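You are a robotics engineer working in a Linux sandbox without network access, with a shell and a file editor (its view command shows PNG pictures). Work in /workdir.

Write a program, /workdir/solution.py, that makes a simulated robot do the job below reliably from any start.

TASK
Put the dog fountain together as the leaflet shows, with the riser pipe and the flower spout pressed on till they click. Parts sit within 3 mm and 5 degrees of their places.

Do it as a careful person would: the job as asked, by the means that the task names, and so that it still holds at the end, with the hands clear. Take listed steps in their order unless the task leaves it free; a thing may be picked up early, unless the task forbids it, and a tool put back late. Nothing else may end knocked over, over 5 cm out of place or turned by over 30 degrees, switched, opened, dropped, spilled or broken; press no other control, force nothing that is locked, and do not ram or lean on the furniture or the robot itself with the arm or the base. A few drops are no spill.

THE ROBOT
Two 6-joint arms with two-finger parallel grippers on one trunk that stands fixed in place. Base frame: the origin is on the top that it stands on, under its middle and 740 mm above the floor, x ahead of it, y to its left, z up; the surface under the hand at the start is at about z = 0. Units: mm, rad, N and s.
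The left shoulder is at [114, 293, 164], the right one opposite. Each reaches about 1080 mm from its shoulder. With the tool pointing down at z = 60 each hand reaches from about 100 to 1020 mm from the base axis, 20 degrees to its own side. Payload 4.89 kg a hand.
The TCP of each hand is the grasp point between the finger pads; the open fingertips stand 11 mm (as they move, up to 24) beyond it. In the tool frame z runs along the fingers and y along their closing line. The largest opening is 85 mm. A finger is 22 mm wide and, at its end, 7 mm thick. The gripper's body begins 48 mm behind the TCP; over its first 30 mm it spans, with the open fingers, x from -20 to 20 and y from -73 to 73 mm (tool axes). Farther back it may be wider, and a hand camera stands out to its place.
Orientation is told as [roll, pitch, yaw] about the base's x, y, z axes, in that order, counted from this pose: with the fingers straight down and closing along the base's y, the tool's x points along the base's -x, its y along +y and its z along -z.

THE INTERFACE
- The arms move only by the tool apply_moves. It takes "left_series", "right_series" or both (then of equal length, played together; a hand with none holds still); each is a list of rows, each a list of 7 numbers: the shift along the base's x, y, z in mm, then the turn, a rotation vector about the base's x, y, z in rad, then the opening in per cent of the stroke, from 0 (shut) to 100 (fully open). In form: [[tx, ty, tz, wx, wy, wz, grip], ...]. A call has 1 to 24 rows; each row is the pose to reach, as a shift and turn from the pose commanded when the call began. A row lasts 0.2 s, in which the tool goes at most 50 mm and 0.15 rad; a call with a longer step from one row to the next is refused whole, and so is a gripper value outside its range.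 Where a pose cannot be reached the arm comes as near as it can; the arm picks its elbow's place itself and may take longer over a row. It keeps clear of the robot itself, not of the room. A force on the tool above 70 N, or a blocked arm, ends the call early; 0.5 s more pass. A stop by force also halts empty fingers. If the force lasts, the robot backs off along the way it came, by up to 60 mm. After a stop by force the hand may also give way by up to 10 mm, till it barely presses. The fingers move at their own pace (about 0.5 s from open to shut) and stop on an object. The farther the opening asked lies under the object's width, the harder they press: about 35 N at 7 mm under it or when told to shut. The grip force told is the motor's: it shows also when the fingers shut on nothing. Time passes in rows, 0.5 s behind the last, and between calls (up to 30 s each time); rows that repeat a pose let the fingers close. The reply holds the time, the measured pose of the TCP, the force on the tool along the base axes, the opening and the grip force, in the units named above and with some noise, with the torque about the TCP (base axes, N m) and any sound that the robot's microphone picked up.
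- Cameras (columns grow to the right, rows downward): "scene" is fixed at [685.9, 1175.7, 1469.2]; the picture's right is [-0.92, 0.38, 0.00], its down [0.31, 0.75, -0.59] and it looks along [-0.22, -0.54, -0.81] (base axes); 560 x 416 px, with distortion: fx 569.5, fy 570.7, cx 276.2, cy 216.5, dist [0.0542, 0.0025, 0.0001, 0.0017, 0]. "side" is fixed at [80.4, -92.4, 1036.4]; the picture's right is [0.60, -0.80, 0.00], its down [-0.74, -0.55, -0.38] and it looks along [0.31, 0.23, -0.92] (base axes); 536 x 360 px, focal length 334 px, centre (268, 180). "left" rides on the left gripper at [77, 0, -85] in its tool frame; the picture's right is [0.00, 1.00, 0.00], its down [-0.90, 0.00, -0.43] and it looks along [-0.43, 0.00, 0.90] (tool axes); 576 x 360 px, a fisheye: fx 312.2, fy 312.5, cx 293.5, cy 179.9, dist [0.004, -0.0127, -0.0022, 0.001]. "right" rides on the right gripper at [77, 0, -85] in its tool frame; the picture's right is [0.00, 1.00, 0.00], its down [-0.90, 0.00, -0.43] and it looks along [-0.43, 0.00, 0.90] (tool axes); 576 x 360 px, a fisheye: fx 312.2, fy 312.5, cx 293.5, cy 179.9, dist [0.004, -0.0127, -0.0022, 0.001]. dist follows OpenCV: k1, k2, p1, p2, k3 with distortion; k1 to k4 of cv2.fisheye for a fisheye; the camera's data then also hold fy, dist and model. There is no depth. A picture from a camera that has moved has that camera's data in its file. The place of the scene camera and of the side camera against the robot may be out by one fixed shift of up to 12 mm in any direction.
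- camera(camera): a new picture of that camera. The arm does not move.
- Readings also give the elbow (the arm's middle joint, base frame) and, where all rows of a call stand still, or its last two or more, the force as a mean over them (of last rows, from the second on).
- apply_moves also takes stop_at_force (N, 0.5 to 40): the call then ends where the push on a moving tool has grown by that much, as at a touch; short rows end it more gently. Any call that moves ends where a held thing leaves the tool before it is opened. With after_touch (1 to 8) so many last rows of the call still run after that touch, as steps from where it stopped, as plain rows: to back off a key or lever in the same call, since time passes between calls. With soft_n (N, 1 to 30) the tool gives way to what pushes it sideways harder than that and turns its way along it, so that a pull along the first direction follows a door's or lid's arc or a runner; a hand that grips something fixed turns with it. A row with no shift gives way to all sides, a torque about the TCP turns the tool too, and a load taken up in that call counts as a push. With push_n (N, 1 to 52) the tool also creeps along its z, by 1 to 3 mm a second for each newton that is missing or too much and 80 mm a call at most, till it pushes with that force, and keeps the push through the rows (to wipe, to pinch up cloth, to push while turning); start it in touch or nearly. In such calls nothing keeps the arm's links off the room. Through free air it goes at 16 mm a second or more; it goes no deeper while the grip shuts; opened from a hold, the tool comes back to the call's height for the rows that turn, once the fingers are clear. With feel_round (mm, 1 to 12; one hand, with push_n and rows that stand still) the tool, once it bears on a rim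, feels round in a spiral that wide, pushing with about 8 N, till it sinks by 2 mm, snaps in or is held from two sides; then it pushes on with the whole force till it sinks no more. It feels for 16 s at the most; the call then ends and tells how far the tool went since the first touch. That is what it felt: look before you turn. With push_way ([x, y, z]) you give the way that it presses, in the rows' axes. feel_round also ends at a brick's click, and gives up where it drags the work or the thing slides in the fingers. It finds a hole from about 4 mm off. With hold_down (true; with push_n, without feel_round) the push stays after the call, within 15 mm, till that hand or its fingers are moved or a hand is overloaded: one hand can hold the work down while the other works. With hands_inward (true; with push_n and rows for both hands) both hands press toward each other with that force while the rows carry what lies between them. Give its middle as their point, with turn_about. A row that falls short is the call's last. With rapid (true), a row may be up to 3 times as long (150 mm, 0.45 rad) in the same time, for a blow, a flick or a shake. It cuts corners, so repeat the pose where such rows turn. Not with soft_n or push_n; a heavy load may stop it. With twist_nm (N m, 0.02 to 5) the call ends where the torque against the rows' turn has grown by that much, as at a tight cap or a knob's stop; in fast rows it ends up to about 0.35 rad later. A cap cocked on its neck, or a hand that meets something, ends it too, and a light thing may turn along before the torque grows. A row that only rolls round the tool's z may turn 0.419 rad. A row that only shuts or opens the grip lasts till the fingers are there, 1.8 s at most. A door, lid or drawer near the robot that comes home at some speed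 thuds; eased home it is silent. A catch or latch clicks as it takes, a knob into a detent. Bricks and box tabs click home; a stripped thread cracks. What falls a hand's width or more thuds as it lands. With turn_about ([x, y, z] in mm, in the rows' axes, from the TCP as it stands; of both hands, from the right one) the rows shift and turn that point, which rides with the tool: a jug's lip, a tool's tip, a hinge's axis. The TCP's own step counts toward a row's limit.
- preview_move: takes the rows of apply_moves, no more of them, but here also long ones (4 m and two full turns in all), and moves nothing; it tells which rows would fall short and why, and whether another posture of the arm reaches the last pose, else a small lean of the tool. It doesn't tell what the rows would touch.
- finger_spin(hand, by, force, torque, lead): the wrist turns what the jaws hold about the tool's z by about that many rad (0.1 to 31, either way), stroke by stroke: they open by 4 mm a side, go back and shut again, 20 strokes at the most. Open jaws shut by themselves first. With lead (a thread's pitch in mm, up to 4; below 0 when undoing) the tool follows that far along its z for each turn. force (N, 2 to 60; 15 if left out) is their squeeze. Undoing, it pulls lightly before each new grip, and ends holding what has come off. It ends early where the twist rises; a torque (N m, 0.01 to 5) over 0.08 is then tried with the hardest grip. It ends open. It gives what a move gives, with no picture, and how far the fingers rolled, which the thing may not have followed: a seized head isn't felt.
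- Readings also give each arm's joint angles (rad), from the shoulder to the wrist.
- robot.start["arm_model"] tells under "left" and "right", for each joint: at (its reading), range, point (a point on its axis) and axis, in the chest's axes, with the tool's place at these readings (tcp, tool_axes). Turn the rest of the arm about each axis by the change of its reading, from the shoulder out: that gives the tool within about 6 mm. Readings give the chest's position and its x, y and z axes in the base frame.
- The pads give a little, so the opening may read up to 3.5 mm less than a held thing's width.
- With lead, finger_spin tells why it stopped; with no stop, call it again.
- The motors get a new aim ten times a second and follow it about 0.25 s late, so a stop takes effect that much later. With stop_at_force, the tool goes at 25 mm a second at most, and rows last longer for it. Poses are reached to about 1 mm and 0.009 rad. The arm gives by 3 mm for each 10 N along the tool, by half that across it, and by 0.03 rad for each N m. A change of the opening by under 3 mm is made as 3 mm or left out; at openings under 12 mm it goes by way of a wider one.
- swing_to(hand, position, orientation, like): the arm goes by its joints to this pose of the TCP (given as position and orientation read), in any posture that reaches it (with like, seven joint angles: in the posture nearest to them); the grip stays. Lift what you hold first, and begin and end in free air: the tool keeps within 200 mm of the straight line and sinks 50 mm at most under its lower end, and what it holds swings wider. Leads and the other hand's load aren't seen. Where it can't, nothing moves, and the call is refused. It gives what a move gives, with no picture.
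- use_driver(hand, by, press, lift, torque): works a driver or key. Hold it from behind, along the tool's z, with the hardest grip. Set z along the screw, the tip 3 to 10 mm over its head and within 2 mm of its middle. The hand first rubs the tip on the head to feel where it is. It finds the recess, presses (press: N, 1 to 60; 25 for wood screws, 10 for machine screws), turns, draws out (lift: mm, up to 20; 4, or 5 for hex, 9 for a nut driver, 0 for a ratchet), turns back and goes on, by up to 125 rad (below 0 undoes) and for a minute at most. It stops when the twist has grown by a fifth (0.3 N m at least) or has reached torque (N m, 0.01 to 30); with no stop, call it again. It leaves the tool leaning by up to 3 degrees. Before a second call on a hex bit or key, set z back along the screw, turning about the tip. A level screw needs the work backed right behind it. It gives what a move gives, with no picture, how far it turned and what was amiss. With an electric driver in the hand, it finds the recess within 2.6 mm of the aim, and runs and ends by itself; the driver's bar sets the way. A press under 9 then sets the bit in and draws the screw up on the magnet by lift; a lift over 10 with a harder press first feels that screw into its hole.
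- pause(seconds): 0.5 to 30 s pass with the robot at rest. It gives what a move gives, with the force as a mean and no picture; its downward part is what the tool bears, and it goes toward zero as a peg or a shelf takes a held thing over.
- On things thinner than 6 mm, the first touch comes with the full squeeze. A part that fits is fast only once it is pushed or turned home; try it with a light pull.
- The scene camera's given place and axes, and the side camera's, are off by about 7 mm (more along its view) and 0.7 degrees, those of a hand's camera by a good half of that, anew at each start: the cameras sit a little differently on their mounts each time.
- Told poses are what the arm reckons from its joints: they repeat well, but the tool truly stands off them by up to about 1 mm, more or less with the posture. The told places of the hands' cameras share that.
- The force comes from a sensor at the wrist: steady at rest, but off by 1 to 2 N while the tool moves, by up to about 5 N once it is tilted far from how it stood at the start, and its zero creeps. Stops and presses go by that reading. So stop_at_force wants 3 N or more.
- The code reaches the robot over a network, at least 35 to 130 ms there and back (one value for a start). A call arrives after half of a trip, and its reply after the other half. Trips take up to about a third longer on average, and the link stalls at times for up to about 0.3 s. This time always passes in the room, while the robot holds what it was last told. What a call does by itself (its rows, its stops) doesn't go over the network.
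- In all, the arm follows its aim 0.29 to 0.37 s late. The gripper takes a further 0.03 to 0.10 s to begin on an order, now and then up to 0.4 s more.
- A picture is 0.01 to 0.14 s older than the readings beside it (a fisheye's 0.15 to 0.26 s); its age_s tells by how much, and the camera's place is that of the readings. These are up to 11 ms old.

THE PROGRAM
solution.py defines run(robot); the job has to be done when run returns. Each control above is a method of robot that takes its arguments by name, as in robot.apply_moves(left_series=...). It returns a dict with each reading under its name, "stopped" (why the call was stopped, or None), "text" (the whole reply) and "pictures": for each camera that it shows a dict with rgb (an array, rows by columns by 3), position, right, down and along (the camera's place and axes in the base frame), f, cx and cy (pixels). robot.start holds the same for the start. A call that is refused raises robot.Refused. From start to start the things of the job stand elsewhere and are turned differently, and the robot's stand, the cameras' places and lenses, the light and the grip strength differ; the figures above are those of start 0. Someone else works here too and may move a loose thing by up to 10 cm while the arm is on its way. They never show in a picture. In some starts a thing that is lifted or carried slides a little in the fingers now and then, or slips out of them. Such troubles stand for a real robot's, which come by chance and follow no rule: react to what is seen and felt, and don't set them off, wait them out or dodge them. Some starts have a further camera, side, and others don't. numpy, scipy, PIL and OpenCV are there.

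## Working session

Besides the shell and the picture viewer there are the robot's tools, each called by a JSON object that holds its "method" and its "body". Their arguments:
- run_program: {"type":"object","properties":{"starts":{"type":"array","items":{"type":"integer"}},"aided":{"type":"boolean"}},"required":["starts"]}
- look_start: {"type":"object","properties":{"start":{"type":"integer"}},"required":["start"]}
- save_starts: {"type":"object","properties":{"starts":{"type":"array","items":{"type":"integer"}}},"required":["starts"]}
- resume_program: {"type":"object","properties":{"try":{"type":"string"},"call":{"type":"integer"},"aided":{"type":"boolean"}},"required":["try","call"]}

Start 0 reads:
clock: 0.0
left_position: [619.4, 512.7, 275.7]
left_orientation: [0.0, 0.001, 0.0]
left_ft_force: [0.0, 0.0, 0.0]
left_ft_torque: [0.0, 0.0, 0.0]
left_finger_gap: 85.2
left_grasp_force: 0.0
left_joint angles: [-0.403, 0.154, 0.0, 1.587, 1.738, 1.571, -0.403]
left_elbow: [122.9, 439.0, 584.0]
right_position: [557.3, -66.3, 265.9]
right_orientation: [0.002, -0.002, -0.002]
right_ft_force: [0.0, 0.0, 0.0]
right_ft_torque: [0.0, 0.0, 0.0]
right_finger_gap: 85.2
right_grasp_force: 0.0
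right_joint angles: [0.398, 0.258, 0.0, 1.484, 1.744, 1.571, 0.398]
right_elbow: [157.9, -370.9, 575.0]
chest position: [-0.2, 0.2, 164.0]
chest axes: [[1.0, -0.0004, 0.0], [0.0004, 1.0, 0.0], [0.0, 0.0, 1.0]]
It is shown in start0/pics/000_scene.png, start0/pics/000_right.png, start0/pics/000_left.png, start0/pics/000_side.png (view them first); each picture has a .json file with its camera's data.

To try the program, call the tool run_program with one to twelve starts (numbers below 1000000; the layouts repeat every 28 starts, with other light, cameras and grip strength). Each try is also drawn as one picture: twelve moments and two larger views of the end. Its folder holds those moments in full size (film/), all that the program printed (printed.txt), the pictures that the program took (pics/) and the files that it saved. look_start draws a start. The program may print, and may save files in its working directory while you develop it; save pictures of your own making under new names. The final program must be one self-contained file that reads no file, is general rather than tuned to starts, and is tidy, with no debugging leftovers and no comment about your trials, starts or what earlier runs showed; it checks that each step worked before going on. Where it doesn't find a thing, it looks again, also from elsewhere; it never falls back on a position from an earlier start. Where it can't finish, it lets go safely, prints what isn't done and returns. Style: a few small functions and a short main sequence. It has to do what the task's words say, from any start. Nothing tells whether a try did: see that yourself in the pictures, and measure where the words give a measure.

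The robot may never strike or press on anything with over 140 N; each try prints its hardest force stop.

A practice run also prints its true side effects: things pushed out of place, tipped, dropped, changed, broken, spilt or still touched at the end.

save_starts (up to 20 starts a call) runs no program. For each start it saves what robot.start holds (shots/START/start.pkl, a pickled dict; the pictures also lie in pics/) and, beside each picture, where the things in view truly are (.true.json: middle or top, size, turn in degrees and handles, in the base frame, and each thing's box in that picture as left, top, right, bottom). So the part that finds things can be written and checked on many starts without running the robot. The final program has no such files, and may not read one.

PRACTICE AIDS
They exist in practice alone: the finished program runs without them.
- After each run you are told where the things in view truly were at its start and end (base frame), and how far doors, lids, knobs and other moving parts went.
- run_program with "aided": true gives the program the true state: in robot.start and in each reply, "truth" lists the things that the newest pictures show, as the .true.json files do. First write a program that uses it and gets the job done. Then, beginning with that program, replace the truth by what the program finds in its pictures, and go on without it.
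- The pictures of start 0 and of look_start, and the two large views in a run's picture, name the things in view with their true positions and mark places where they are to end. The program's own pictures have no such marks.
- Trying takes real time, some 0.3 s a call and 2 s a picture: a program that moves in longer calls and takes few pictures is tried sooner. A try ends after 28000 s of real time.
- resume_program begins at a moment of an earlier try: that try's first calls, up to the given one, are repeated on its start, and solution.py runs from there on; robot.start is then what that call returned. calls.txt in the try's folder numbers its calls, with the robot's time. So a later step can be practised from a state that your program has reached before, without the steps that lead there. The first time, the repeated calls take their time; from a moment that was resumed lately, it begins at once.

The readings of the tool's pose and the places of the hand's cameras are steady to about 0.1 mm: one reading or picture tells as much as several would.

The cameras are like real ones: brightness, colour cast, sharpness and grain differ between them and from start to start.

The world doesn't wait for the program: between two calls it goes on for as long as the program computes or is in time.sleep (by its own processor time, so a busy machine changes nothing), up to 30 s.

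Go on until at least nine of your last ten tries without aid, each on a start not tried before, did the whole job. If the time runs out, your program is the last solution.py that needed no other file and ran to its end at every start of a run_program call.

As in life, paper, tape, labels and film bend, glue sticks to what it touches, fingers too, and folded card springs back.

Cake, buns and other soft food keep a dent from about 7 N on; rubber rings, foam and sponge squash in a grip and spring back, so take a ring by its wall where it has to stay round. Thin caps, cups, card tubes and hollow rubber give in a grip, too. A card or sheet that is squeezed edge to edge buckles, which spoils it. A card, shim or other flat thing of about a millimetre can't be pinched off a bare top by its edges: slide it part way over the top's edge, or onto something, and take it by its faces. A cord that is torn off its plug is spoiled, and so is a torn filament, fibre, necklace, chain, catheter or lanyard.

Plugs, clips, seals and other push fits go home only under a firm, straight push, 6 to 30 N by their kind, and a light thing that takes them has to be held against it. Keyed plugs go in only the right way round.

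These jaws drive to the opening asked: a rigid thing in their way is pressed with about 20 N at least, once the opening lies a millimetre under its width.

```bash
cd /workdir; ls -laR . | head -60; cat start0/pics/*.json
```

```text
.:
total 16
drwxr-xr-x  4 agent agent 4096 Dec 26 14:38 .
drwxr-xr-x 22 root  root  4096 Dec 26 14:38 ..
drwxr-xr-x  2 agent agent 4096 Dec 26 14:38 pics
drwxr-xr-x  3 agent agent 4096 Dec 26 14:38 start0

./pics:
total 8
drwxr-xr-x 2 agent agent 4096 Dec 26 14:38 .
drwxr-xr-x 4 agent agent 4096 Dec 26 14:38 ..

./start0:
total 12
drwxr-xr-x 3 agent agent 4096 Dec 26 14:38 .
drwxr-xr-x 4 agent agent 4096 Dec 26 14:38 ..
drwxr-xr-x 2 agent agent 4096 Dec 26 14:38 pics

./start0/pics:
total 1240
drwxr-xr-x 2 agent agent   4096 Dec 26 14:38 .
drwxr-xr-x 3 agent agent   4096 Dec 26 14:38 ..
-rw-r--r-- 1 agent agent    267 Jan  1  1970 000_left.json
-rw-r--r-- 1 agent agent 285120 Jan  1  1970 000_left.png
-rw-r--r-- 1 agent agent    266 Jan  1  1970 000_right.json
-rw-r--r-- 1 agent agent 267213 Jan  1  1970 000_right.png
-rw-r--r-- 1 agent agent    274 Jan  1  1970 000_scene.json
-rw-r--r-- 1 agent agent 375934 Jan  1  1970 000_scene.png
-rw-r--r-- 1 agent agent    195 Jan  1  1970 000_side.json
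-rw-r--r-- 1 agent agent 309952 Jan  1  1970 000_side.png
{"position": [542.7, 512.2, 360.3], "right": [-0.0019, 1.0, 0.0002], "down": [0.9029, 0.0016, 0.4299], "along": [0.4299, 0.0009, -0.9029], "f": 312.2, "cx": 293.5, "cy": 179.9, "fy": 312.5, "dist": [0.004, -0.0127, -0.0022, 0.001], "model": "fisheye", "age_s": 0.159}{"position": [481.1, -66.5, 350.0], "right": [-0.0004, 1.0, 0.0013], "down": [0.9018, -0.0002, 0.432], "along": [0.432, 0.0013, -0.9018], "f": 312.2, "cx": 293.5, "cy": 179.9, "fy": 312.5, "dist": [0.004, -0.0127, -0.0022, 0.001], "model": "fisheye", "age_s": 0.225}{"position": [685.9, 1175.7, 1469.2], "right": [-0.9243, 0.3818, 0.0], "down": [0.3087, 0.7473, -0.5884], "along": [-0.2246, -0.5438, -0.8086], "f": 569.5, "cx": 276.2, "cy": 216.5, "fy": 570.7, "dist": [0.0542, 0.0025, 0.0001, 0.0017, 0], "model": "radial", "age_s": 0.037}{"position": [80.4, -92.4, 1036.4], "right": [0.5984, -0.8012, 0.0], "down": [-0.7396, -0.5524, -0.3845], "along": [0.3081, 0.2301, -0.9231], "f": 333.5, "cx": 268.0, "cy": 180.0, "age_s": 0.045}
```

View /workdir/start0/pics/000_scene.png

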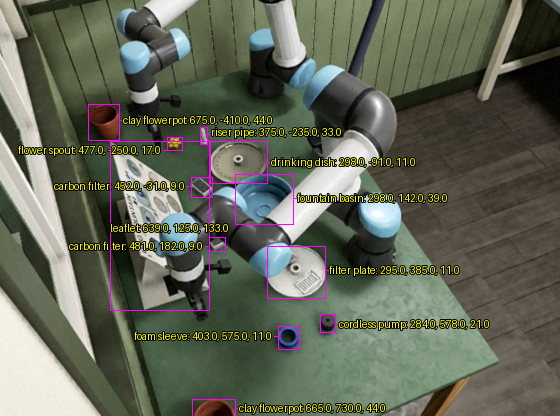

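View /workdir/start0/pics/000_right.png

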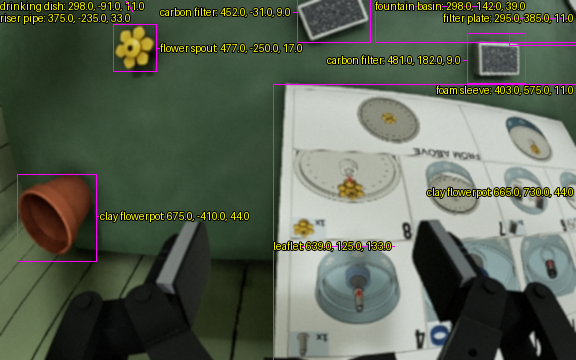

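View /workdir/start0/pics/000_left.png

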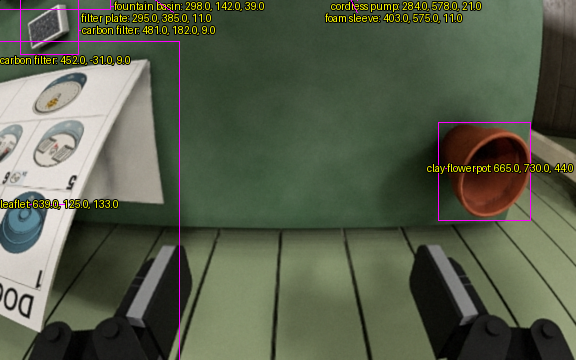

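View /workdir/start0/pics/000_side.png

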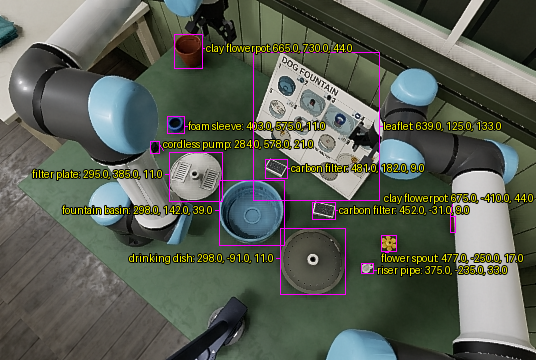

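{"method": "save_starts", "body": {"starts": [0,1,2,3,4,5,6,7,8,9,10,11,12,13,14,15,16,17,18,19]}}

```text
shots/0: start.pkl, pics/000_scene.true.json, pics/000_right.true.json, pics/000_left.true.json, pics/000_side.true.json
shots/1: start.pkl, pics/000_scene.true.json, pics/000_right.true.json, pics/000_left.true.json, pics/000_side.true.json
shots/2: start.pkl, pics/000_scene.true.json, pics/000_right.true.json, pics/000_left.true.json, pics/000_side.true.json
shots/3: start.pkl, pics/000_scene.true.json, pics/000_right.true.json, pics/000_left.true.json, pics/000_side.true.json
shots/4: start.pkl, pics/000_scene.true.json, pics/000_right.true.json, pics/000_left.true.json, pics/000_side.true.json
shots/5: start.pkl, pics/000_scene.true.json, pics/000_right.true.json, pics/000_left.true.json, pics/000_side.true.json
shots/6: start.pkl, pics/000_scene.true.json, pics/000_right.true.json, pics/000_left.true.json, pics/000_side.true.json
shots/7: start.pkl, pics/000_scene.true.json, pics/000_right.true.json, pics/000_left.true.json, pics/000_side.true.json
shots/8: start.pkl, pics/000_scene.true.json, pics/000_right.true.json, pics/000_left.true.json, pics/000_side.true.json
shots/9: start.pkl, pics/000_scene.true.json, pics/000_right.true.json, pics/000_left.true.json, pics/000_side.true.json
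shots/10: start.pkl, pics/000_scene.true.json, pics/000_right.true.json, pics/000_left.true.json, pics/000_side.true.json
shots/11: start.pkl, pics/000_scene.true.json, pics/000_right.true.json, pics/000_left.true.json, pics/000_side.true.json
shots/12: start.pkl, pics/000_scene.true.json, pics/000_right.true.json, pics/000_left.true.json, pics/000_side.true.json
shots/13: start.pkl, pics/000_scene.true.json, pics/000_right.true.json, pics/000_left.true.json, pics/000_side.true.json
shots/14: start.pkl, pics/000_scene.true.json, pics/000_right.true.json, pics/000_left.true.json, pics/000_side.true.json
shots/15: start.pkl, pics/000_scene.true.json, pics/000_right.true.json, pics/000_left.true.json, pics/000_side.true.json
shots/16: start.pkl, pics/000_scene.true.json, pics/000_right.true.json, pics/000_left.true.json, pics/000_side.true.json
shots/17: start.pkl, pics/000_scene.true.json, pics/000_right.true.json, pics/000_left.true.json, pics/000_side.true.json
shots/18: start.pkl, pics/000_scene.true.json, pics/000_right.true.json, pics/000_left.true.json, pics/000_side.true.json
shots/19: start.pkl, pics/000_scene.true.json, pics/000_right.true.json, pics/000_left.true.json, pics/000_side.true.json
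```

```bash
cd /workdir; ls -R shots | head -40; nproc; free -g; python3 -c "import cv2,scipy,numpy;print(cv2.__version__,scipy.__version__,numpy.__version__)"; pip list 2>/dev/null | head -50
```

```text
shots:
0
1
10
11
12
13
14
15
16
17
18
19
2
3
4
5
6
7
8
9

shots/0:
pics
start.pkl

shots/0/pics:
000_left.json
000_left.png
000_left.true.json
000_right.json
000_right.png
000_right.true.json
000_scene.json
000_scene.png
000_scene.true.json
000_side.json
000_side.png
000_side.true.json

2
               total        used        free      shared  buff/cache   available
Mem:               3           0           3           0           0           3
Swap:              0           0           0
4.12.0 1.16.1 2.3.5
```

```bash
cd /workdir; cat shots/0/pics/000_scene.true.json; echo; python3 -c "
import pickle
d=pickle.load(open('shots/0/start.pkl','rb'))
for k,v in d.items():
    if k=='pictures':
        for c,p in v.items(): print(c,{a:(b if a!='rgb' else b.shape) for a,b in p.items()})
    else: print(k,v)
"
```

```text
{"time_s": 0.0, "things": [{"name": "fountain basin", "centre": [298.0, 142.0, 39.0], "size": [196.0, 196.0, 78.0], "yaw": -91.0, "tilt": 0, "foot_top_z": [0.0, 78.0], "box": [235, 174, 293, 224]}, {"name": "cordless pump", "centre": [284.0, 578.0, 21.0], "size": [40.0, 40.0, 42.0], "yaw": -66.0, "tilt": 0, "foot_top_z": [0.0, 42.0], "box": [320, 314, 335, 332]}, {"name": "foam sleeve", "centre": [403.0, 575.0, 11.0], "size": [56.0, 56.0, 22.0], "yaw": -102.0, "tilt": 0, "foot_top_z": [0.0, 22.0], "box": [278, 326, 299, 349]}, {"name": "filter plate", "centre": [295.0, 385.0, 11.0], "size": [178.0, 178.0, 22.0], "yaw": -70.0, "tilt": 0, "foot_top_z": [0.0, 22.0], "handles": [[295.0, 385.0, 13.0]], "box": [267, 246, 325, 298]}, {"name": "carbon filter",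 "centre": [481.0, 182.0, 9.0], "size": [40.0, 66.0, 17.0], "yaw": 8.0, "tilt": 0, "foot_top_z": [0.0, 17.0], "box": [209, 237, 225, 251]}, {"name": "carbon filter", "centre": [452.0, -31.0, 9.0], "size": [40.0, 66.0, 17.0], "yaw": 23.0, "tilt": 0, "foot_top_z": [0.0, 17.0], "box": [191, 177, 212, 197]}, {"name": "drinking dish", "centre": [298.0, -91.0, 11.0], "size": [198.0, 198.0, 22.0], "yaw": -90.0, "tilt": 0, "foot_top_z": [0.0, 22.0], "handles": [[298.0, -91.0, 12.0]], "box": [210, 141, 267, 183]}, {"name": "riser pipe", "centre": [375.0, -235.0, 33.0], "size": [26.0, 26.0, 66.0], "yaw": 145.0, "tilt": 0, "foot_top_z": [0.0, 66.0], "box": [200, 127, 207, 144]}, {"name": "flower spout", "centre": [477.0, -250.0, 17.0], "size": [49.0, 44.0, 33.0], "yaw": -145.0, "tilt": 0, "foot_top_z": [0.0, 33.0], "box": [167, 137, 182, 150]}, {"name": "leaflet", "centre": [639.0, 125.0, 133.0], "size": [420.0, 193.0, 265.0], "yaw": -93.0, "tilt": 0, "foot_top_z": [0.0, 265.0], "box": [110, 141, 209, 310]}, {"name": "clay flowerpot", "centre": [665.0, 730.0, 44.0], "size": [102.0, 99.0, 88.0], "yaw": 180.0, "tilt": 0, "foot_top_z": [0.0, 88.0], "box": [192, 399, 235, 434]}, {"name": "clay flowerpot", "centre": [675.0, -410.0, 44.0], "size": [102.0, 99.0, 88.0], "yaw": 180.0, "tilt": 0, "foot_top_z": [0.0, 88.0], "box": [88, 104, 119, 140]}]}
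stopped None
text clock: 0.0
left_position: [619.4, 512.7, 275.7]
left_orientation: [0.0, 0.001, 0.0]
left_ft_force: [0.0, 0.0, 0.0]
left_ft_torque: [0.0, 0.0, 0.0]
left_finger_gap: 85.2
left_grasp_force: 0.0
left_joint angles: [-0.403, 0.154, 0.0, 1.587, 1.738, 1.571, -0.403]
left_elbow: [122.9, 439.0, 584.0]
right_position: [557.3, -66.3, 265.9]
right_orientation: [0.002, -0.002, -0.002]
right_ft_force: [0.0, 0.0, 0.0]
right_ft_torque: [0.0, 0.0, 0.0]
right_finger_gap: 85.2
right_grasp_force: 0.0
right_joint angles: [0.398, 0.258, 0.0, 1.484, 1.744, 1.571, 0.398]
right_elbow: [157.9, -370.9, 575.0]
chest position: [-0.2, 0.2, 164.0]
chest axes: [[1.0, -0.0004, 0.0], [0.0004, 1.0, 0.0], [0.0, 0.0, 1.0]]
clock 0.0
left_position [619.4, 512.7, 275.7]
left_orientation [0.0, 0.001, 0.0]
left_ft_force [0.0, 0.0, 0.0]
left_ft_torque [0.0, 0.0, 0.0]
left_finger_gap 85.2
left_grasp_force 0.0
left_joint angles [-0.403, 0.154, 0.0, 1.587, 1.738, 1.571, -0.403]
left_elbow [122.9, 439.0, 584.0]
right_position [557.3, -66.3, 265.9]
right_orientation [0.002, -0.002, -0.002]
right_ft_force [0.0, 0.0, 0.0]
right_ft_torque [0.0, 0.0, 0.0]
right_finger_gap 85.2
right_grasp_force 0.0
right_joint angles [0.398, 0.258, 0.0, 1.484, 1.744, 1.571, 0.398]
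right_elbow [157.9, -370.9, 575.0]
chest position [-0.2, 0.2, 164.0]
chest axes [[1.0, -0.0004, 0.0], [0.0004, 1.0, 0.0], [0.0, 0.0, 1.0]]
scene {'position': array([ 685.9, 1175.7, 1469.2]), 'right': array([-0.9243,  0.3818,  0.    ]), 'down': array([ 0.3087,  0.7473, -0.5884]), 'along': array([-0.2246, -0.5438, -0.8086]), 'f': 569.5, 'cx': 276.2, 'cy': 216.5, 'fy': 570.7, 'dist': array([0.0542, 0.0025, 0.0001, 0.0017, 0.    ]), 'model': 'radial', 'age_s': 0.037, 'rgb': (416, 560, 3)}
right {'position': array([481.1, -66.5, 350. ]), 'right': array([-4.0e-04,  1.0e+00,  1.3e-03]), 'down': array([ 9.018e-01, -2.000e-04,  4.320e-01]), 'along': array([ 0.432 ,  0.0013, -0.9018]), 'f': 312.2, 'cx': 293.5, 'cy': 179.9, 'fy': 312.5, 'dist': array([ 0.004 , -0.0127, -0.0022,  0.001 ]), 'model': 'fisheye', 'age_s': 0.225, 'rgb': (360, 576, 3)}
left {'position': array([542.7, 512.2, 360.3]), 'right': array([-1.9e-03,  1.0e+00,  2.0e-04]), 'down': array([0.9029, 0.0016, 0.4299]), 'along': array([ 4.299e-01,  9.000e-04, -9.029e-01]), 'f': 312.2, 'cx': 293.5, 'cy': 179.9, 'fy': 312.5, 'dist': array([ 0.004 , -0.0127, -0.0022,  0.001 ]), 'model': 'fisheye', 'age_s': 0.159, 'rgb': (360, 576, 3)}
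side {'position': array([  80.4,  -92.4, 1036.4]), 'right': array([ 0.5984, -0.8012,  0.    ]), 'down': array([-0.7396, -0.5524, -0.3845]), 'along': array([ 0.3081,  0.2301, -0.9231]), 'f': 333.5, 'cx': 268.0, 'cy': 180.0, 'age_s': 0.045, 'rgb': (360, 536, 3)}
arm_model {'left': {'at': [-0.40335, 0.15307, 0.0, 1.58703, 1.73905, 1.57132, -0.40265], 'range': [[-2.96706, 2.96706], [-1.65806, 1.95477], [0.0, 0.0], [0.03491, 2.86234], [-1.15192, 4.76475], [-2.96706, 2.96706], [-3.05433, 3.05433]], 'point': [[60.0, 420.0, 0.0], [114.2, 293.1, 0.0], [114.2, 293.1, 0.0], [122.3, 439.0, 420.1], [477.7, 590.6, 354.0], [527.6, 473.8, 354.0], [619.4, 513.1, 253.9]], 'axis': [[0.0, 0.0, -1.0], [-0.3925, 0.9198, 0.0], [0.0, 0.0, 0.0], [-0.3925, 0.9198, 0.0], [0.3925, -0.9198, 0.0], [0.9198, 0.3925, -0.0011], [0.0012, -0.0001, 1.0]], 'slides': [False, False, False, False, False, False, False], 'tcp': [619.2, 513.1, 111.9], 'tool_axes': [[-1.0, -0.0006, 0.0012], [-0.0006, 1.0, 0.0001], [-0.0012, 0.0001, -1.0]]}, 'right': {'at': [0.39706, 0.25918, 0.0, 1.48353, 1.74428, 1.57027, 0.39811], 'range': [[-2.96706, 2.96706], [-1.65806, 1.95477], [0.0, 0.0], [0.03491, 2.86234], [-1.15192, 4.76475], [-2.96706, 2.96706], [-3.05433, 3.05433]], 'point': [[60.0, -420.0, 0.0], [6.6, -292.7, 0.0], [6.6, -292.7, 0.0], [157.7, -371.4, 410.8], [513.9, -222.1, 343.8], [464.8, -104.9, 343.8], [557.1, -66.1, 244.0]], 'axis': [[0.0, 0.0, 1.0], [-0.3867, 0.9222, 0.0], [0.0, 0.0, 0.0], [-0.3867, 0.9222, 0.0], [0.3867, -0.9222, 0.0], [-0.9222, -0.3867, -0.0017], [0.0013, 0.0012, -1.0]], 'slides': [False, False, False, False, False, False, False], 'tcp': [557.3, -66.0, 101.9], 'tool_axes': [[-1.0, 0.001, -0.0013], [0.001, 1.0, 0.0012], [0.0013, 0.0012, -1.0]]}}
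```

{"method": "save_starts", "body": {"starts": [20,21,22,23,24,25,26,27,28,29,30,31,32,33,34,35,36,37,38,39]}}

```text
shots/20: start.pkl, pics/000_scene.true.json, pics/000_right.true.json, pics/000_left.true.json, pics/000_side.true.json
shots/21: start.pkl, pics/000_scene.true.json, pics/000_right.true.json, pics/000_left.true.json, pics/000_side.true.json
shots/22: start.pkl, pics/000_scene.true.json, pics/000_right.true.json, pics/000_left.true.json, pics/000_side.true.json
shots/23: start.pkl, pics/000_scene.true.json, pics/000_right.true.json, pics/000_left.true.json, pics/000_side.true.json
shots/24: start.pkl, pics/000_scene.true.json, pics/000_right.true.json, pics/000_left.true.json, pics/000_side.true.json
shots/25: start.pkl, pics/000_scene.true.json, pics/000_right.true.json, pics/000_left.true.json, pics/000_side.true.json
shots/26: start.pkl, pics/000_scene.true.json, pics/000_right.true.json, pics/000_left.true.json, pics/000_side.true.json
shots/27: start.pkl, pics/000_scene.true.json, pics/000_right.true.json, pics/000_left.true.json, pics/000_side.true.json
shots/28: start.pkl, pics/000_scene.true.json, pics/000_right.true.json, pics/000_left.true.json, pics/000_side.true.json
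shots/29: start.pkl, pics/000_scene.true.json, pics/000_right.true.json, pics/000_left.true.json, pics/000_side.true.json
shots/30: start.pkl, pics/000_scene.true.json, pics/000_right.true.json, pics/000_left.true.json, pics/000_side.true.json
shots/31: start.pkl, pics/000_scene.true.json, pics/000_right.true.json, pics/000_left.true.json, pics/000_side.true.json
shots/32: start.pkl, pics/000_scene.true.json, pics/000_right.true.json, pics/000_left.true.json, pics/000_side.true.json
shots/33: start.pkl, pics/000_scene.true.json, pics/000_right.true.json, pics/000_left.true.json, pics/000_side.true.json
shots/34: start.pkl, pics/000_scene.true.json, pics/000_right.true.json, pics/000_left.true.json, pics/000_side.true.json
shots/35: start.pkl, pics/000_scene.true.json, pics/000_right.true.json, pics/000_left.true.json, pics/000_side.true.json
shots/36: start.pkl, pics/000_scene.true.json, pics/000_right.true.json, pics/000_left.true.json, pics/000_side.true.json
shots/37: start.pkl, pics/000_scene.true.json, pics/000_right.true.json, pics/000_left.true.json, pics/000_side.true.json
shots/38: start.pkl, pics/000_scene.true.json, pics/000_right.true.json, pics/000_left.true.json, pics/000_side.true.json
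shots/39: start.pkl, pics/000_scene.true.json, pics/000_right.true.json, pics/000_left.true.json, pics/000_side.true.json
```

```bash
cd /workdir; cat > tt.py <<'E'
import json,glob,pickle
import numpy as np
for s in range(40):
    th={}
    for f in sorted(glob.glob(f'shots/{s}/pics/*.true.json')):
        for t in json.load(open(f))['things']:
            th[(t['name'],tuple(t['centre']))]=t
    d=pickle.load(open(f'shots/{s}/start.pkl','rb'))
    print('==',s,list(d['pictures']),d['left_position'],d['right_position'],d['chest position'],d['pictures']['scene']['position'], d['pictures']['scene']['rgb'].shape, d['pictures']['left']['rgb'].shape, d['pictures']['left'].get('model'),d['pictures']['left']['f'])
    if s<28:
      for k,t in th.items():
        print('   ',t['name'],t['centre'],t['size'],t['yaw'],t['tilt'] or '')
E
python3 tt.py | cut -c1-220 | head -230
```

```text
== 0 ['scene', 'right', 'left', 'side'] [619.4, 512.7, 275.7] [557.3, -66.3, 265.9] [-0.2, 0.2, 164.0] [ 685.9 1175.7 1469.2] (416, 560, 3) (360, 576, 3) fisheye 312.2
    fountain basin [298.0, 142.0, 39.0] [196.0, 196.0, 78.0] -91.0 
    cordless pump [284.0, 578.0, 21.0] [40.0, 40.0, 42.0] -66.0 
    foam sleeve [403.0, 575.0, 11.0] [56.0, 56.0, 22.0] -102.0 
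    filter plate [295.0, 385.0, 11.0] [178.0, 178.0, 22.0] -70.0 
    carbon filter [481.0, 182.0, 9.0] [40.0, 66.0, 17.0] 8.0 
    carbon filter [452.0, -31.0, 9.0] [40.0, 66.0, 17.0] 23.0 
    drinking dish [298.0, -91.0, 11.0] [198.0, 198.0, 22.0] -90.0 
    riser pipe [375.0, -235.0, 33.0] [26.0, 26.0, 66.0] 145.0 
    flower spout [477.0, -250.0, 17.0] [49.0, 44.0, 33.0] -145.0 
    leaflet [639.0, 125.0, 133.0] [420.0, 193.0, 265.0] -93.0 
    clay flowerpot [665.0, 730.0, 44.0] [102.0, 99.0, 88.0] 180.0 
    clay flowerpot [675.0, -410.0, 44.0] [102.0, 99.0, 88.0] 180.0 
== 1 ['scene', 'right', 'left', 'side'] [533.6, 425.7, 272.4] [558.1, -56.6, 295.0] [-0.1, 0.0, 164.2] [129.6 872.1 773.6] (416, 560, 3) (360, 576, 3) fisheye 312.2
    fountain basin [254.0, 143.0, 39.0] [196.0, 196.0, 78.0] -99.0 
    cordless pump [267.0, 536.0, 21.0] [40.0, 40.0, 42.0] -119.0 
    foam sleeve [427.0, 553.0, 11.0] [56.0, 56.0, 22.0] -55.0 
    filter plate [274.0, 384.0, 11.0] [178.0, 178.0, 22.0] -78.0 
    carbon filter [452.0, 315.0, 9.0] [40.0, 66.0, 17.0] -1.0 
    carbon filter [430.0, -42.0, 9.0] [40.0, 66.0, 17.0] -14.0 
    drinking dish [266.0, -98.0, 11.0] [198.0, 198.0, 22.0] -90.0 
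    riser pipe [327.0, -280.0, 33.0] [26.0, 26.0, 66.0] 151.0 
    flower spout [399.0, -278.0, 17.0] [49.0, 44.0, 33.0] 152.0 
    leaflet [626.0, 215.0, 133.0] [420.0, 193.0, 265.0] -95.0 
    clay flowerpot [665.0, 730.0, 44.0] [102.0, 99.0, 88.0] 180.0 
    clay flowerpot [675.0, -410.0, 44.0] [102.0, 99.0, 88.0] 180.0 
== 2 ['scene', 'right', 'left', 'side'] [414.1, 455.4, 354.5] [558.6, -56.7, 325.7] [0.1, 0.0, 164.1] [711.4 628.9 832.6] (416, 560, 3) (360, 576, 3) fisheye 312.2
    fountain basin [276.0, 143.0, 39.0] [196.0, 196.0, 78.0] -84.0 
    cordless pump [195.0, 557.0, 21.0] [40.0, 40.0, 42.0] -75.0 
    foam sleeve [442.0, 517.0, 11.0] [56.0, 56.0, 22.0] -78.0 
    filter plate [273.0, 382.0, 11.0] [178.0, 178.0, 22.0] -94.0 
    carbon filter [449.0, 258.0, 9.0] [40.0, 66.0, 17.0] -7.0 
    carbon filter [491.0, 148.0, 9.0] [40.0, 66.0, 17.0] 2.0 
    drinking dish [259.0, -87.0, 11.0] [198.0, 198.0, 22.0] -86.0 
    riser pipe [236.0, -270.0, 33.0] [26.0, 26.0, 66.0] -147.0 
    flower spout [443.0, -220.0, 17.0] [49.0, 44.0, 33.0] 161.0 
    leaflet [639.0, 145.0, 133.0] [420.0, 193.0, 265.0] -89.0 
== 3 ['scene', 'right', 'left', 'side'] [547.5, 461.0, 303.9] [561.0, 1.0, 303.9] [-0.0, -0.0, 163.9] [142.5 926.7 619.7] (416, 560, 3) (360, 576, 3) fisheye 312.2
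    fountain basin [254.0, 129.0, 39.0] [196.0, 196.0, 78.0] -89.0 
    cordless pump [228.0, 553.0, 21.0] [40.0, 40.0, 42.0] -86.0 
    foam sleeve [449.0, 507.0, 11.0] [56.0, 56.0, 22.0] -83.0 
    filter plate [269.0, 386.0, 11.0] [178.0, 178.0, 22.0] -74.0 
    carbon filter [432.0, 279.0, 9.0] [40.0, 66.0, 17.0] -4.0 
    carbon filter [413.0, 87.0, 9.0] [40.0, 66.0, 17.0] -21.0 
    drinking dish [274.0, -94.0, 11.0] [198.0, 198.0, 22.0] -95.0 
    riser pipe [207.0, -247.0, 33.0] [26.0, 26.0, 66.0] 146.0 
    flower spout [384.0, -262.0, 17.0] [49.0, 44.0, 33.0] 178.0 
    leaflet [628.0, 244.0, 133.0] [420.0, 193.0, 265.0] -99.0 
    clay flowerpot [665.0, 730.0, 44.0] [102.0, 99.0, 88.0] -180.0 
== 4 ['scene', 'right', 'left', 'side'] [216.2, 789.2, 337.0] [474.6, 14.2, 296.7] [0.0, 0.0, 164.0] [ 518.  1057.2  747.5] (416, 560, 3) (360, 576, 3) fisheye 312.2
    fountain basin [284.0, 143.0, 39.0] [196.0, 196.0, 78.0] -95.0 
    cordless pump [154.0, 560.0, 21.0] [40.0, 40.0, 42.0] -112.0 
    foam sleeve [362.0, 561.0, 11.0] [56.0, 56.0, 22.0] -80.0 
    filter plate [295.0, 385.0, 11.0] [178.0, 178.0, 22.0] -70.0 
    carbon filter [452.0, 325.0, 9.0] [40.0, 66.0, 17.0] 10.0 
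    carbon filter [446.0, 83.0, 9.0] [40.0, 66.0, 17.0] -18.0 
    drinking dish [273.0, -92.0, 11.0] [198.0, 198.0, 22.0] -89.0 
    riser pipe [275.0, -251.0, 33.0] [26.0, 26.0, 66.0] 149.0 
    flower spout [440.0, -269.0, 17.0] [49.0, 44.0, 33.0] -169.0 
    leaflet [618.0, 110.0, 133.0] [420.0, 193.0, 265.0] -83.0 
== 5 ['scene', 'right', 'left', 'side'] [593.7, 546.2, 299.3] [473.3, -28.5, 287.4] [-0.1, -0.1, 164.0] [ 630.   911.4 1164.2] (416, 560, 3) (360, 576, 3) fisheye 312.2
    fountain basin [296.0, 143.0, 39.0] [196.0, 196.0, 78.0] -85.0 
    cordless pump [202.0, 559.0, 21.0] [40.0, 40.0, 42.0] -81.0 
    foam sleeve [461.0, 447.0, 11.0] [56.0, 56.0, 22.0] -106.0 
    filter plate [256.0, 380.0, 11.0] [178.0, 178.0, 22.0] -70.0 
    carbon filter [431.0, 323.0, 9.0] [40.0, 66.0, 17.0] -39.0 
    carbon filter [495.0, 24.0, 9.0] [40.0, 66.0, 17.0] -6.0 
    drinking dish [288.0, -93.0, 11.0] [198.0, 198.0, 22.0] -85.0 
    riser pipe [122.0, -110.0, 33.0] [26.0, 26.0, 66.0] -169.0 
    flower spout [481.0, -240.0, 17.0] [49.0, 44.0, 33.0] -172.0 
    leaflet [645.0, 131.0, 133.0] [420.0, 193.0, 265.0] -87.0 
    clay flowerpot [665.0, 730.0, 44.0] [102.0, 99.0, 88.0] 180.0 
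== 6 ['scene', 'right', 'left', 'side'] [496.7, 474.3, 348.7] [474.3, -2.1, 273.4] [0.2, 0.1, 164.0] [-23.2 828.8 694.3] (416, 560, 3) (360, 576, 3) fisheye 312.2
    fountain basin [280.0, 143.0, 39.0] [196.0, 196.0, 78.0] -88.0 
    cordless pump [184.0, 545.0, 21.0] [40.0, 40.0, 42.0] -99.0 
    foam sleeve [341.0, 543.0, 11.0] [56.0, 56.0, 22.0] -121.0 
    filter plate [276.0, 386.0, 11.0] [178.0, 178.0, 22.0] -88.0 
    carbon filter [489.0, 165.0, 9.0] [40.0, 66.0, 17.0] 2.0 
    carbon filter [454.0, -14.0, 9.0] [40.0, 66.0, 17.0] -12.0 
    drinking dish [277.0, -86.0, 11.0] [198.0, 198.0, 22.0] -84.0 
    riser pipe [172.0, -235.0, 33.0] [26.0, 26.0, 66.0] -164.0 
    flower spout [321.0, -272.0, 17.0] [49.0, 44.0, 33.0] -173.0 
    leaflet [646.0, 48.0, 133.0] [420.0, 193.0, 265.0] -83.0 
    clay flowerpot [665.0, 730.0, 44.0] [102.0, 99.0, 88.0] 180.0 
== 7 ['scene', 'right', 'left', 'side'] [589.2, 540.2, 272.2] [388.4, -5.3, 353.1] [-0.1, 0.1, 164.1] [ 60.6 917.6 669.3] (416, 560, 3) (360, 576, 3) fisheye 312.2
    fountain basin [259.0, 144.0, 39.0] [196.0, 196.0, 78.0] -98.0 
    cordless pump [222.0, 579.0, 21.0] [40.0, 40.0, 42.0] -91.0 
    foam sleeve [406.0, 571.0, 11.0] [56.0, 56.0, 22.0] -77.0 
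    filter plate [293.0, 379.0, 11.0] [178.0, 178.0, 22.0] -76.0 
    carbon filter [454.0, 217.0, 9.0] [40.0, 66.0, 17.0] 21.0 
    carbon filter [451.0, 85.0, 9.0] [40.0, 66.0, 17.0] 5.0 
    drinking dish [274.0, -86.0, 11.0] [198.0, 198.0, 22.0] -92.0 
    riser pipe [201.0, -220.0, 33.0] [26.0, 26.0, 66.0] -171.0 
    flower spout [393.0, -243.0, 17.0] [49.0, 44.0, 33.0] -142.0 
    clay flowerpot [665.0, 730.0, 44.0] [102.0, 99.0, 88.0] 180.0 
    leaflet [630.0, 179.0, 133.0] [420.0, 193.0, 265.0] -86.0 
== 8 ['scene', 'right', 'left', 'side'] [494.4, 512.4, 353.0] [559.9, -35.0, 281.7] [0.2, 0.1, 163.9] [594.8 669.2 878.8] (416, 560, 3) (360, 576, 3) fisheye 312.2
    fountain basin [293.0, 145.0, 39.0] [196.0, 196.0, 78.0] -93.0 
    cordless pump [265.0, 547.0, 21.0] [40.0, 40.0, 42.0] -99.0 
    foam sleeve [398.0, 546.0, 11.0] [56.0, 56.0, 22.0] -99.0 
    filter plate [281.0, 384.0, 11.0] [178.0, 178.0, 22.0] -70.0 
    carbon filter [471.0, 235.0, 9.0] [40.0, 66.0, 17.0] 16.0 
    carbon filter [470.0, 4.0, 9.0] [40.0, 66.0, 17.0] 28.0 
    drinking dish [306.0, -75.0, 11.0] [198.0, 198.0, 22.0] -91.0 
    riser pipe [265.0, -208.0, 33.0] [26.0, 26.0, 66.0] -174.0 
    flower spout [448.0, -254.0, 17.0] [49.0, 44.0, 33.0] -162.0 
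    leaflet [641.0, 66.0, 133.0] [420.0, 193.0, 265.0] -94.0 
    clay flowerpot [665.0, 730.0, 44.0] [102.0, 99.0, 88.0] 180.0 
== 9 ['scene', 'right', 'left', 'side'] [502.2, 408.9, 266.9] [558.1, -64.2, 350.2] [-0.1, 0.1, 164.0] [-126.6 -373.5  861.5] (416, 560, 3) (360, 576, 3) fisheye 312.2
    fountain basin [282.0, 140.0, 39.0] [196.0, 196.0, 78.0] -91.0 
    cordless pump [250.0, 558.0, 21.0] [40.0, 40.0, 42.0] -77.0 
    foam sleeve [407.0, 551.0, 11.0] [56.0, 56.0, 22.0] -112.0 
    filter plate [242.0, 398.0, 11.0] [178.0, 178.0, 22.0] -87.0 
    carbon filter [408.0, 296.0, 9.0] [40.0, 66.0, 17.0] -27.0 
    carbon filter [424.0, -42.0, 9.0] [40.0, 66.0, 17.0] 29.0 
    drinking dish [266.0, -86.0, 11.0] [198.0, 198.0, 22.0] -90.0 
    riser pipe [231.0, -269.0, 33.0] [26.0, 26.0, 66.0] 148.0 
    flower spout [310.0, -287.0, 17.0] [49.0, 44.0, 33.0] 160.0 
    leaflet [619.0, 184.0, 133.0] [420.0, 193.0, 265.0] -83.0 
    clay flowerpot [665.0, 730.0, 44.0] [102.0, 99.0, 88.0] 180.0 
== 10 ['scene', 'right', 'left', 'side'] [449.7, 449.1, 335.0] [388.4, -3.2, 349.4] [-0.1, 0.0, 164.0] [731.8 642.9 806.6] (416, 560, 3) (360, 576, 3) fisheye 312.2
    fountain basin [308.0, 129.0, 39.0] [196.0, 196.0, 78.0] -90.0 
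    cordless pump [190.0, 546.0, 21.0] [40.0, 40.0, 42.0] -96.0 
    foam sleeve [385.0, 552.0, 11.0] [56.0, 56.0, 22.0] -90.0 
    filter plate [260.0, 385.0, 11.0] [178.0, 178.0, 22.0] -81.0 
    carbon filter [446.0, 346.0, 9.0] [40.0, 66.0, 17.0] -10.0 
    carbon filter [466.0, 87.0, 9.0] [40.0, 66.0, 17.0] 12.0 
    drinking dish [206.0, -97.0, 11.0] [198.0, 198.0, 22.0] -91.0 
    riser pipe [318.0, -272.0, 33.0] [26.0, 26.0, 66.0] -156.0 
    flower spout [434.0, -269.0, 17.0] [49.0, 44.0, 33.0] -171.0 
    leaflet [643.0, 53.0, 133.0] [420.0, 193.0, 265.0] -89.0 
== 11 ['scene', 'right', 'left', 'side'] [212.2, 771.7, 270.5] [560.2, -32.4, 351.8] [-0.0, -0.0, 164.0] [ 454.3 1406.6  816.7] (416, 560, 3) (360, 576, 3) fisheye 312.2
    fountain basin [291.0, 142.0, 39.0] [196.0, 196.0, 78.0] -91.0 
    cordless pump [124.0, 532.0, 21.0] [40.0, 40.0, 42.0] -70.0 
    foam sleeve [241.0, 553.0, 11.0] [56.0, 56.0, 22.0] -113.0 
    filter plate [246.0, 375.0, 11.0] [178.0, 178.0, 22.0] -68.0 
    carbon filter [494.0, 164.0, 9.0] [40.0, 66.0, 17.0] -5.0 
    carbon filter [430.0, 83.0, 9.0] [40.0, 66.0, 17.0] 6.0 
    drinking dish [296.0, -90.0, 11.0] [198.0, 198.0, 22.0] -84.0 
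    riser pipe [204.0, -257.0, 33.0] [26.0, 26.0, 66.0] 178.0 
    flower spout [331.0, -250.0, 17.0] [49.0, 44.0, 33.0] -157.0 
    leaflet [640.0, 130.0, 133.0] [420.0, 193.0, 265.0] -87.0 
== 12 ['scene', 'right', 'left', 'side'] [445.4, 443.8, 310.1] [559.3, -43.9, 354.7] [0.0, -0.1, 163.9] [ 24.9 884.4 678.2] (416, 560, 3) (360, 576, 3) fisheye 312.2
    fountain basin [288.0, 145.0, 39.0] [196.0, 196.0, 78.0] -87.0 
    cordless pump [268.0, 583.0, 21.0] [40.0, 40.0, 42.0] -114.0 
    foam sleeve [464.0, 508.0, 11.0] [56.0, 56.0, 22.0] -89.0 
    filter plate [289.0, 389.0, 11.0] [178.0, 178.0, 22.0] -76.0 
    carbon filter [440.0, 285.0, 9.0] [40.0, 66.0, 17.0] -15.0 
    carbon filter [485.0, -9.0, 9.0] [40.0, 66.0, 17.0] 19.0 
    drinking dish [305.0, -99.0, 11.0] [198.0, 198.0, 22.0] -89.0 
    riser pipe [284.0, -235.0, 33.0] [26.0, 26.0, 66.0] -164.0 
    flower spout [413.0, -265.0, 17.0] [49.0, 44.0, 33.0] 163.0 
    leaflet [658.0, 171.0, 133.0] [420.0, 193.0, 265.0] -92.0 
    clay flowerpot [665.0, 730.0, 44.0] [102.0, 99.0, 88.0] 180.0 
== 13 ['scene', 'right', 'left', 'side'] [450.4, 454.2, 325.2] [388.1, -0.8, 349.1] [-0.1, 0.0, 164.1] [691.1 691.  797.9] (416, 560, 3) (360, 576, 3) fisheye 312.2
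    fountain basin [268.0, 141.0, 39.0] [196.0, 196.0, 78.0] -90.0 
    cordless pump [195.0, 553.0, 21.0] [40.0, 40.0, 42.0] -108.0 
    foam sleeve [408.0, 536.0, 11.0] [56.0, 56.0, 22.0] -89.0 
    filter plate [281.0, 372.0, 11.0] [178.0, 178.0, 22.0] -87.0 
    carbon filter [466.0, 226.0, 9.0] [40.0, 66.0, 17.0] -10.0 
    carbon filter [472.0, 45.0, 9.0] [40.0, 66.0, 17.0] 5.0 
    drinking dish [297.0, -87.0, 11.0] [198.0, 198.0, 22.0] -96.0 
    riser pipe [278.0, -239.0, 33.0] [26.0, 26.0, 66.0] 167.0 
    flower spout [374.0, -277.0, 17.0] [49.0, 44.0, 33.0] 163.0 
    leaflet [648.0, 245.0, 133.0] [420.0, 193.0, 265.0] -93.0 
    clay flowerpot [665.0, 730.0, 44.0] [102.0, 99.0, 88.0] 180.0 
== 14 ['scene', 'right', 'left', 'side'] [538.4, 404.6, 257.7] [559.5, -48.6, 315.9] [0.1, -0.1, 163.7] [  88.7  182.3 1074. ] (416, 560, 3) (360, 576, 3) fisheye 312.2
    fountain basin [300.0, 136.0, 39.0] [196.0, 196.0, 78.0] -86.0 
    cordless pump [243.0, 568.0, 21.0] [40.0, 40.0, 42.0] -93.0 
    foam sleeve [376.0, 573.0, 11.0] [56.0, 56.0, 22.0] -91.0 
    filter plate [270.0, 374.0, 11.0] [178.0, 178.0, 22.0] -71.0 
    carbon filter [443.0, 196.0, 9.0] [40.0, 66.0, 17.0] -4.0 
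    carbon filter [471.0, -25.0, 9.0] [40.0, 66.0, 17.0] -11.0 
    drinking dish [295.0, -85.0, 11.0] [198.0, 198.0, 22.0] -90.0 
    riser pipe [332.0, -248.0, 33.0] [26.0, 26.0, 66.0] 161.0 
    flower spout [468.0, -199.0, 17.0] [49.0, 44.0, 33.0] -169.0 
    leaflet [617.0, 270.0, 133.0] [420.0, 193.0, 265.0] -93.0 
    clay flowerpot [665.0, 730.0, 44.0] [102.0, 99.0, 88.0] 180.0 
== 15 ['scene', 'right', 'left', 'side'] [318.6, 747.2, 258.4] [388.9, -5.5, 364.8] [0.1, -0.0, 164.0] [590.4 904.1 787.3] (416, 560, 3) (360, 576, 3) fisheye 312.2
    fountain basin [232.0, 143.0, 39.0] [196.0, 196.0, 78.0] -85.0 
    cordless pump [229.0, 575.0, 21.0] [40.0, 40.0, 42.0] -68.0 
    foam sleeve [327.0, 538.0, 11.0] [56.0, 56.0, 22.0] -97.0 
    filter plate [259.0, 372.0, 11.0] [178.0, 178.0, 22.0] -84.0 
    carbon filter [414.0, 271.0, 9.0] [40.0, 66.0, 17.0] 17.0 
    carbon filter [401.0, 125.0, 9.0] [40.0, 66.0, 17.0] -18.0 
    drinking dish [227.0, -95.0, 11.0] [198.0, 198.0, 22.0] -87.0 
    riser pipe [179.0, -232.0, 33.0] [26.0, 26.0, 66.0] 177.0 
    flower spout [382.0, -191.0, 17.0] [49.0, 44.0, 33.0] 167.0 
    clay flowerpot [615.0, 730.0, 44.0] [102.0, 99.0, 88.0] 180.0 
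    leaflet [610.0, 95.0, 133.0] [420.0, 193.0, 265.0] -89.0 
== 16 ['scene', 'right', 'left', 'side'] [491.3, 378.0, 285.9] [554.6, -86.5, 334.3] [0.1, -0.0, 164.0] [  64.9 1325.9 1356.5] (416, 560, 3) (360, 576, 3) fisheye 312.2
    fountain basin [300.0, 137.0, 39.0] [196.0, 196.0, 78.0] -89.0 
    cordless pump [194.0, 578.0, 21.0] [40.0, 40.0, 42.0] -123.0 
    foam sleeve [469.0, 428.0, 11.0] [56.0, 56.0, 22.0] -97.0 
    filter plate [295.0, 378.0, 11.0] [178.0, 178.0, 22.0] -78.0 
    carbon filter [463.0, 292.0, 9.0] [40.0, 66.0, 17.0] 3.0 
    carbon filter [476.0, 85.0, 9.0] [40.0, 66.0, 17.0] 22.0 
    drinking dish [252.0, -88.0, 11.0] [198.0, 198.0, 22.0] -93.0 
    riser pipe [319.0, -272.0, 33.0] [26.0, 26.0, 66.0] -148.0 
    flower spout [422.0, -260.0, 17.0] [49.0, 44.0, 33.0] -178.0 
    leaflet [639.0, 213.0, 133.0] [420.0, 193.0, 265.0] -84.0 
== 17 ['scene', 'right', 'left', 'side'] [191.3, 773.5, 325.2] [474.1, 26.2, 275.2] [-0.1, 0.0, 163.9] [624.5 756.4 969.4] (416, 560, 3) (360, 576, 3) fisheye 312.2
    fountain basin [297.0, 136.0, 39.0] [196.0, 196.0, 78.0] -94.0 
    cordless pump [138.0, 548.0, 21.0] [40.0, 40.0, 42.0] -56.0 
    foam sleeve [468.0, 552.0, 11.0] [56.0, 56.0, 22.0] -55.0 
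    filter plate [255.0, 374.0, 11.0] [178.0, 178.0, 22.0] -76.0 
    carbon filter [426.0, 339.0, 9.0] [40.0, 66.0, 17.0] -14.0 
    carbon filter [450.0, 72.0, 9.0] [40.0, 66.0, 17.0] 6.0 
    drinking dish [296.0, -95.0, 11.0] [198.0, 198.0, 22.0] -93.0 
    riser pipe [152.0, -213.0, 33.0] [26.0, 26.0, 66.0] 163.0 
    flower spout [357.0, -250.0, 17.0] [49.0, 44.0, 33.0] -152.0 
    leaflet [622.0, 249.0, 133.0] [420.0, 193.0, 265.0] -80.0 
== 18 ['scene', 'right', 'left', 'side'] [536.9, 450.9, 283.4] [474.6, -14.0, 298.8] [-0.1, -0.2, 163.9] [ 69.8 909.6 706.1] (416, 560, 3) (360, 576, 3) fisheye 312.2
    fountain basin [257.0, 132.0, 39.0] [196.0, 196.0, 78.0] -89.0 
    cordless pump [186.0, 559.0, 21.0] [40.0, 40.0, 42.0] -75.0 
    foam sleeve [455.0, 527.0, 11.0] [56.0, 56.0, 22.0] -119.0 
    filter plate [291.0, 372.0, 11.0] [178.0, 178.0, 22.0] -78.0 
    carbon filter [422.0, 206.0, 9.0] [40.0, 66.0, 17.0] -36.0 
    carbon filter [369.0, -44.0, 9.0] [40.0, 66.0, 17.0] -3.0 
    drinking dish [205.0, -93.0, 11.0] [198.0, 198.0, 22.0] -96.0 
    riser pipe [134.0, -233.0, 33.0] [26.0, 26.0, 66.0] 179.0 
    flower spout [316.0, -281.0, 17.0] [49.0, 44.0, 33.0] -175.0 
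    leaflet [639.0, 39.0, 133.0] [420.0, 193.0, 265.0] -98.0 
    clay flowerpot [665.0, 730.0, 44.0] [102.0, 99.0, 88.0] 180.0 
== 19 ['scene', 'right', 'left', 'side'] [598.4, 526.7, 349.5] [560.4, -25.9, 273.0] [-0.0, 0.2, 163.9] [-212.9  731.   744.8] (416, 560, 3) (360, 576, 3) fisheye 312.2
    fountain basin [294.0, 145.0, 39.0] [196.0, 196.0, 78.0] -88.0 
    cordless pump [201.0, 570.0, 21.0] [40.0, 40.0, 42.0] -77.0 
    foam sleeve [298.0, 584.0, 11.0] [56.0, 56.0, 22.0] -72.0 
    filter plate [288.0, 381.0, 11.0] [178.0, 178.0, 22.0] -83.0 
    carbon filter [448.0, 274.0, 9.0] [40.0, 66.0, 17.0] 3.0 Exception ignored on flushing sys.stdout:
BrokenPipeError: [Errno 32] Broken pipe
```

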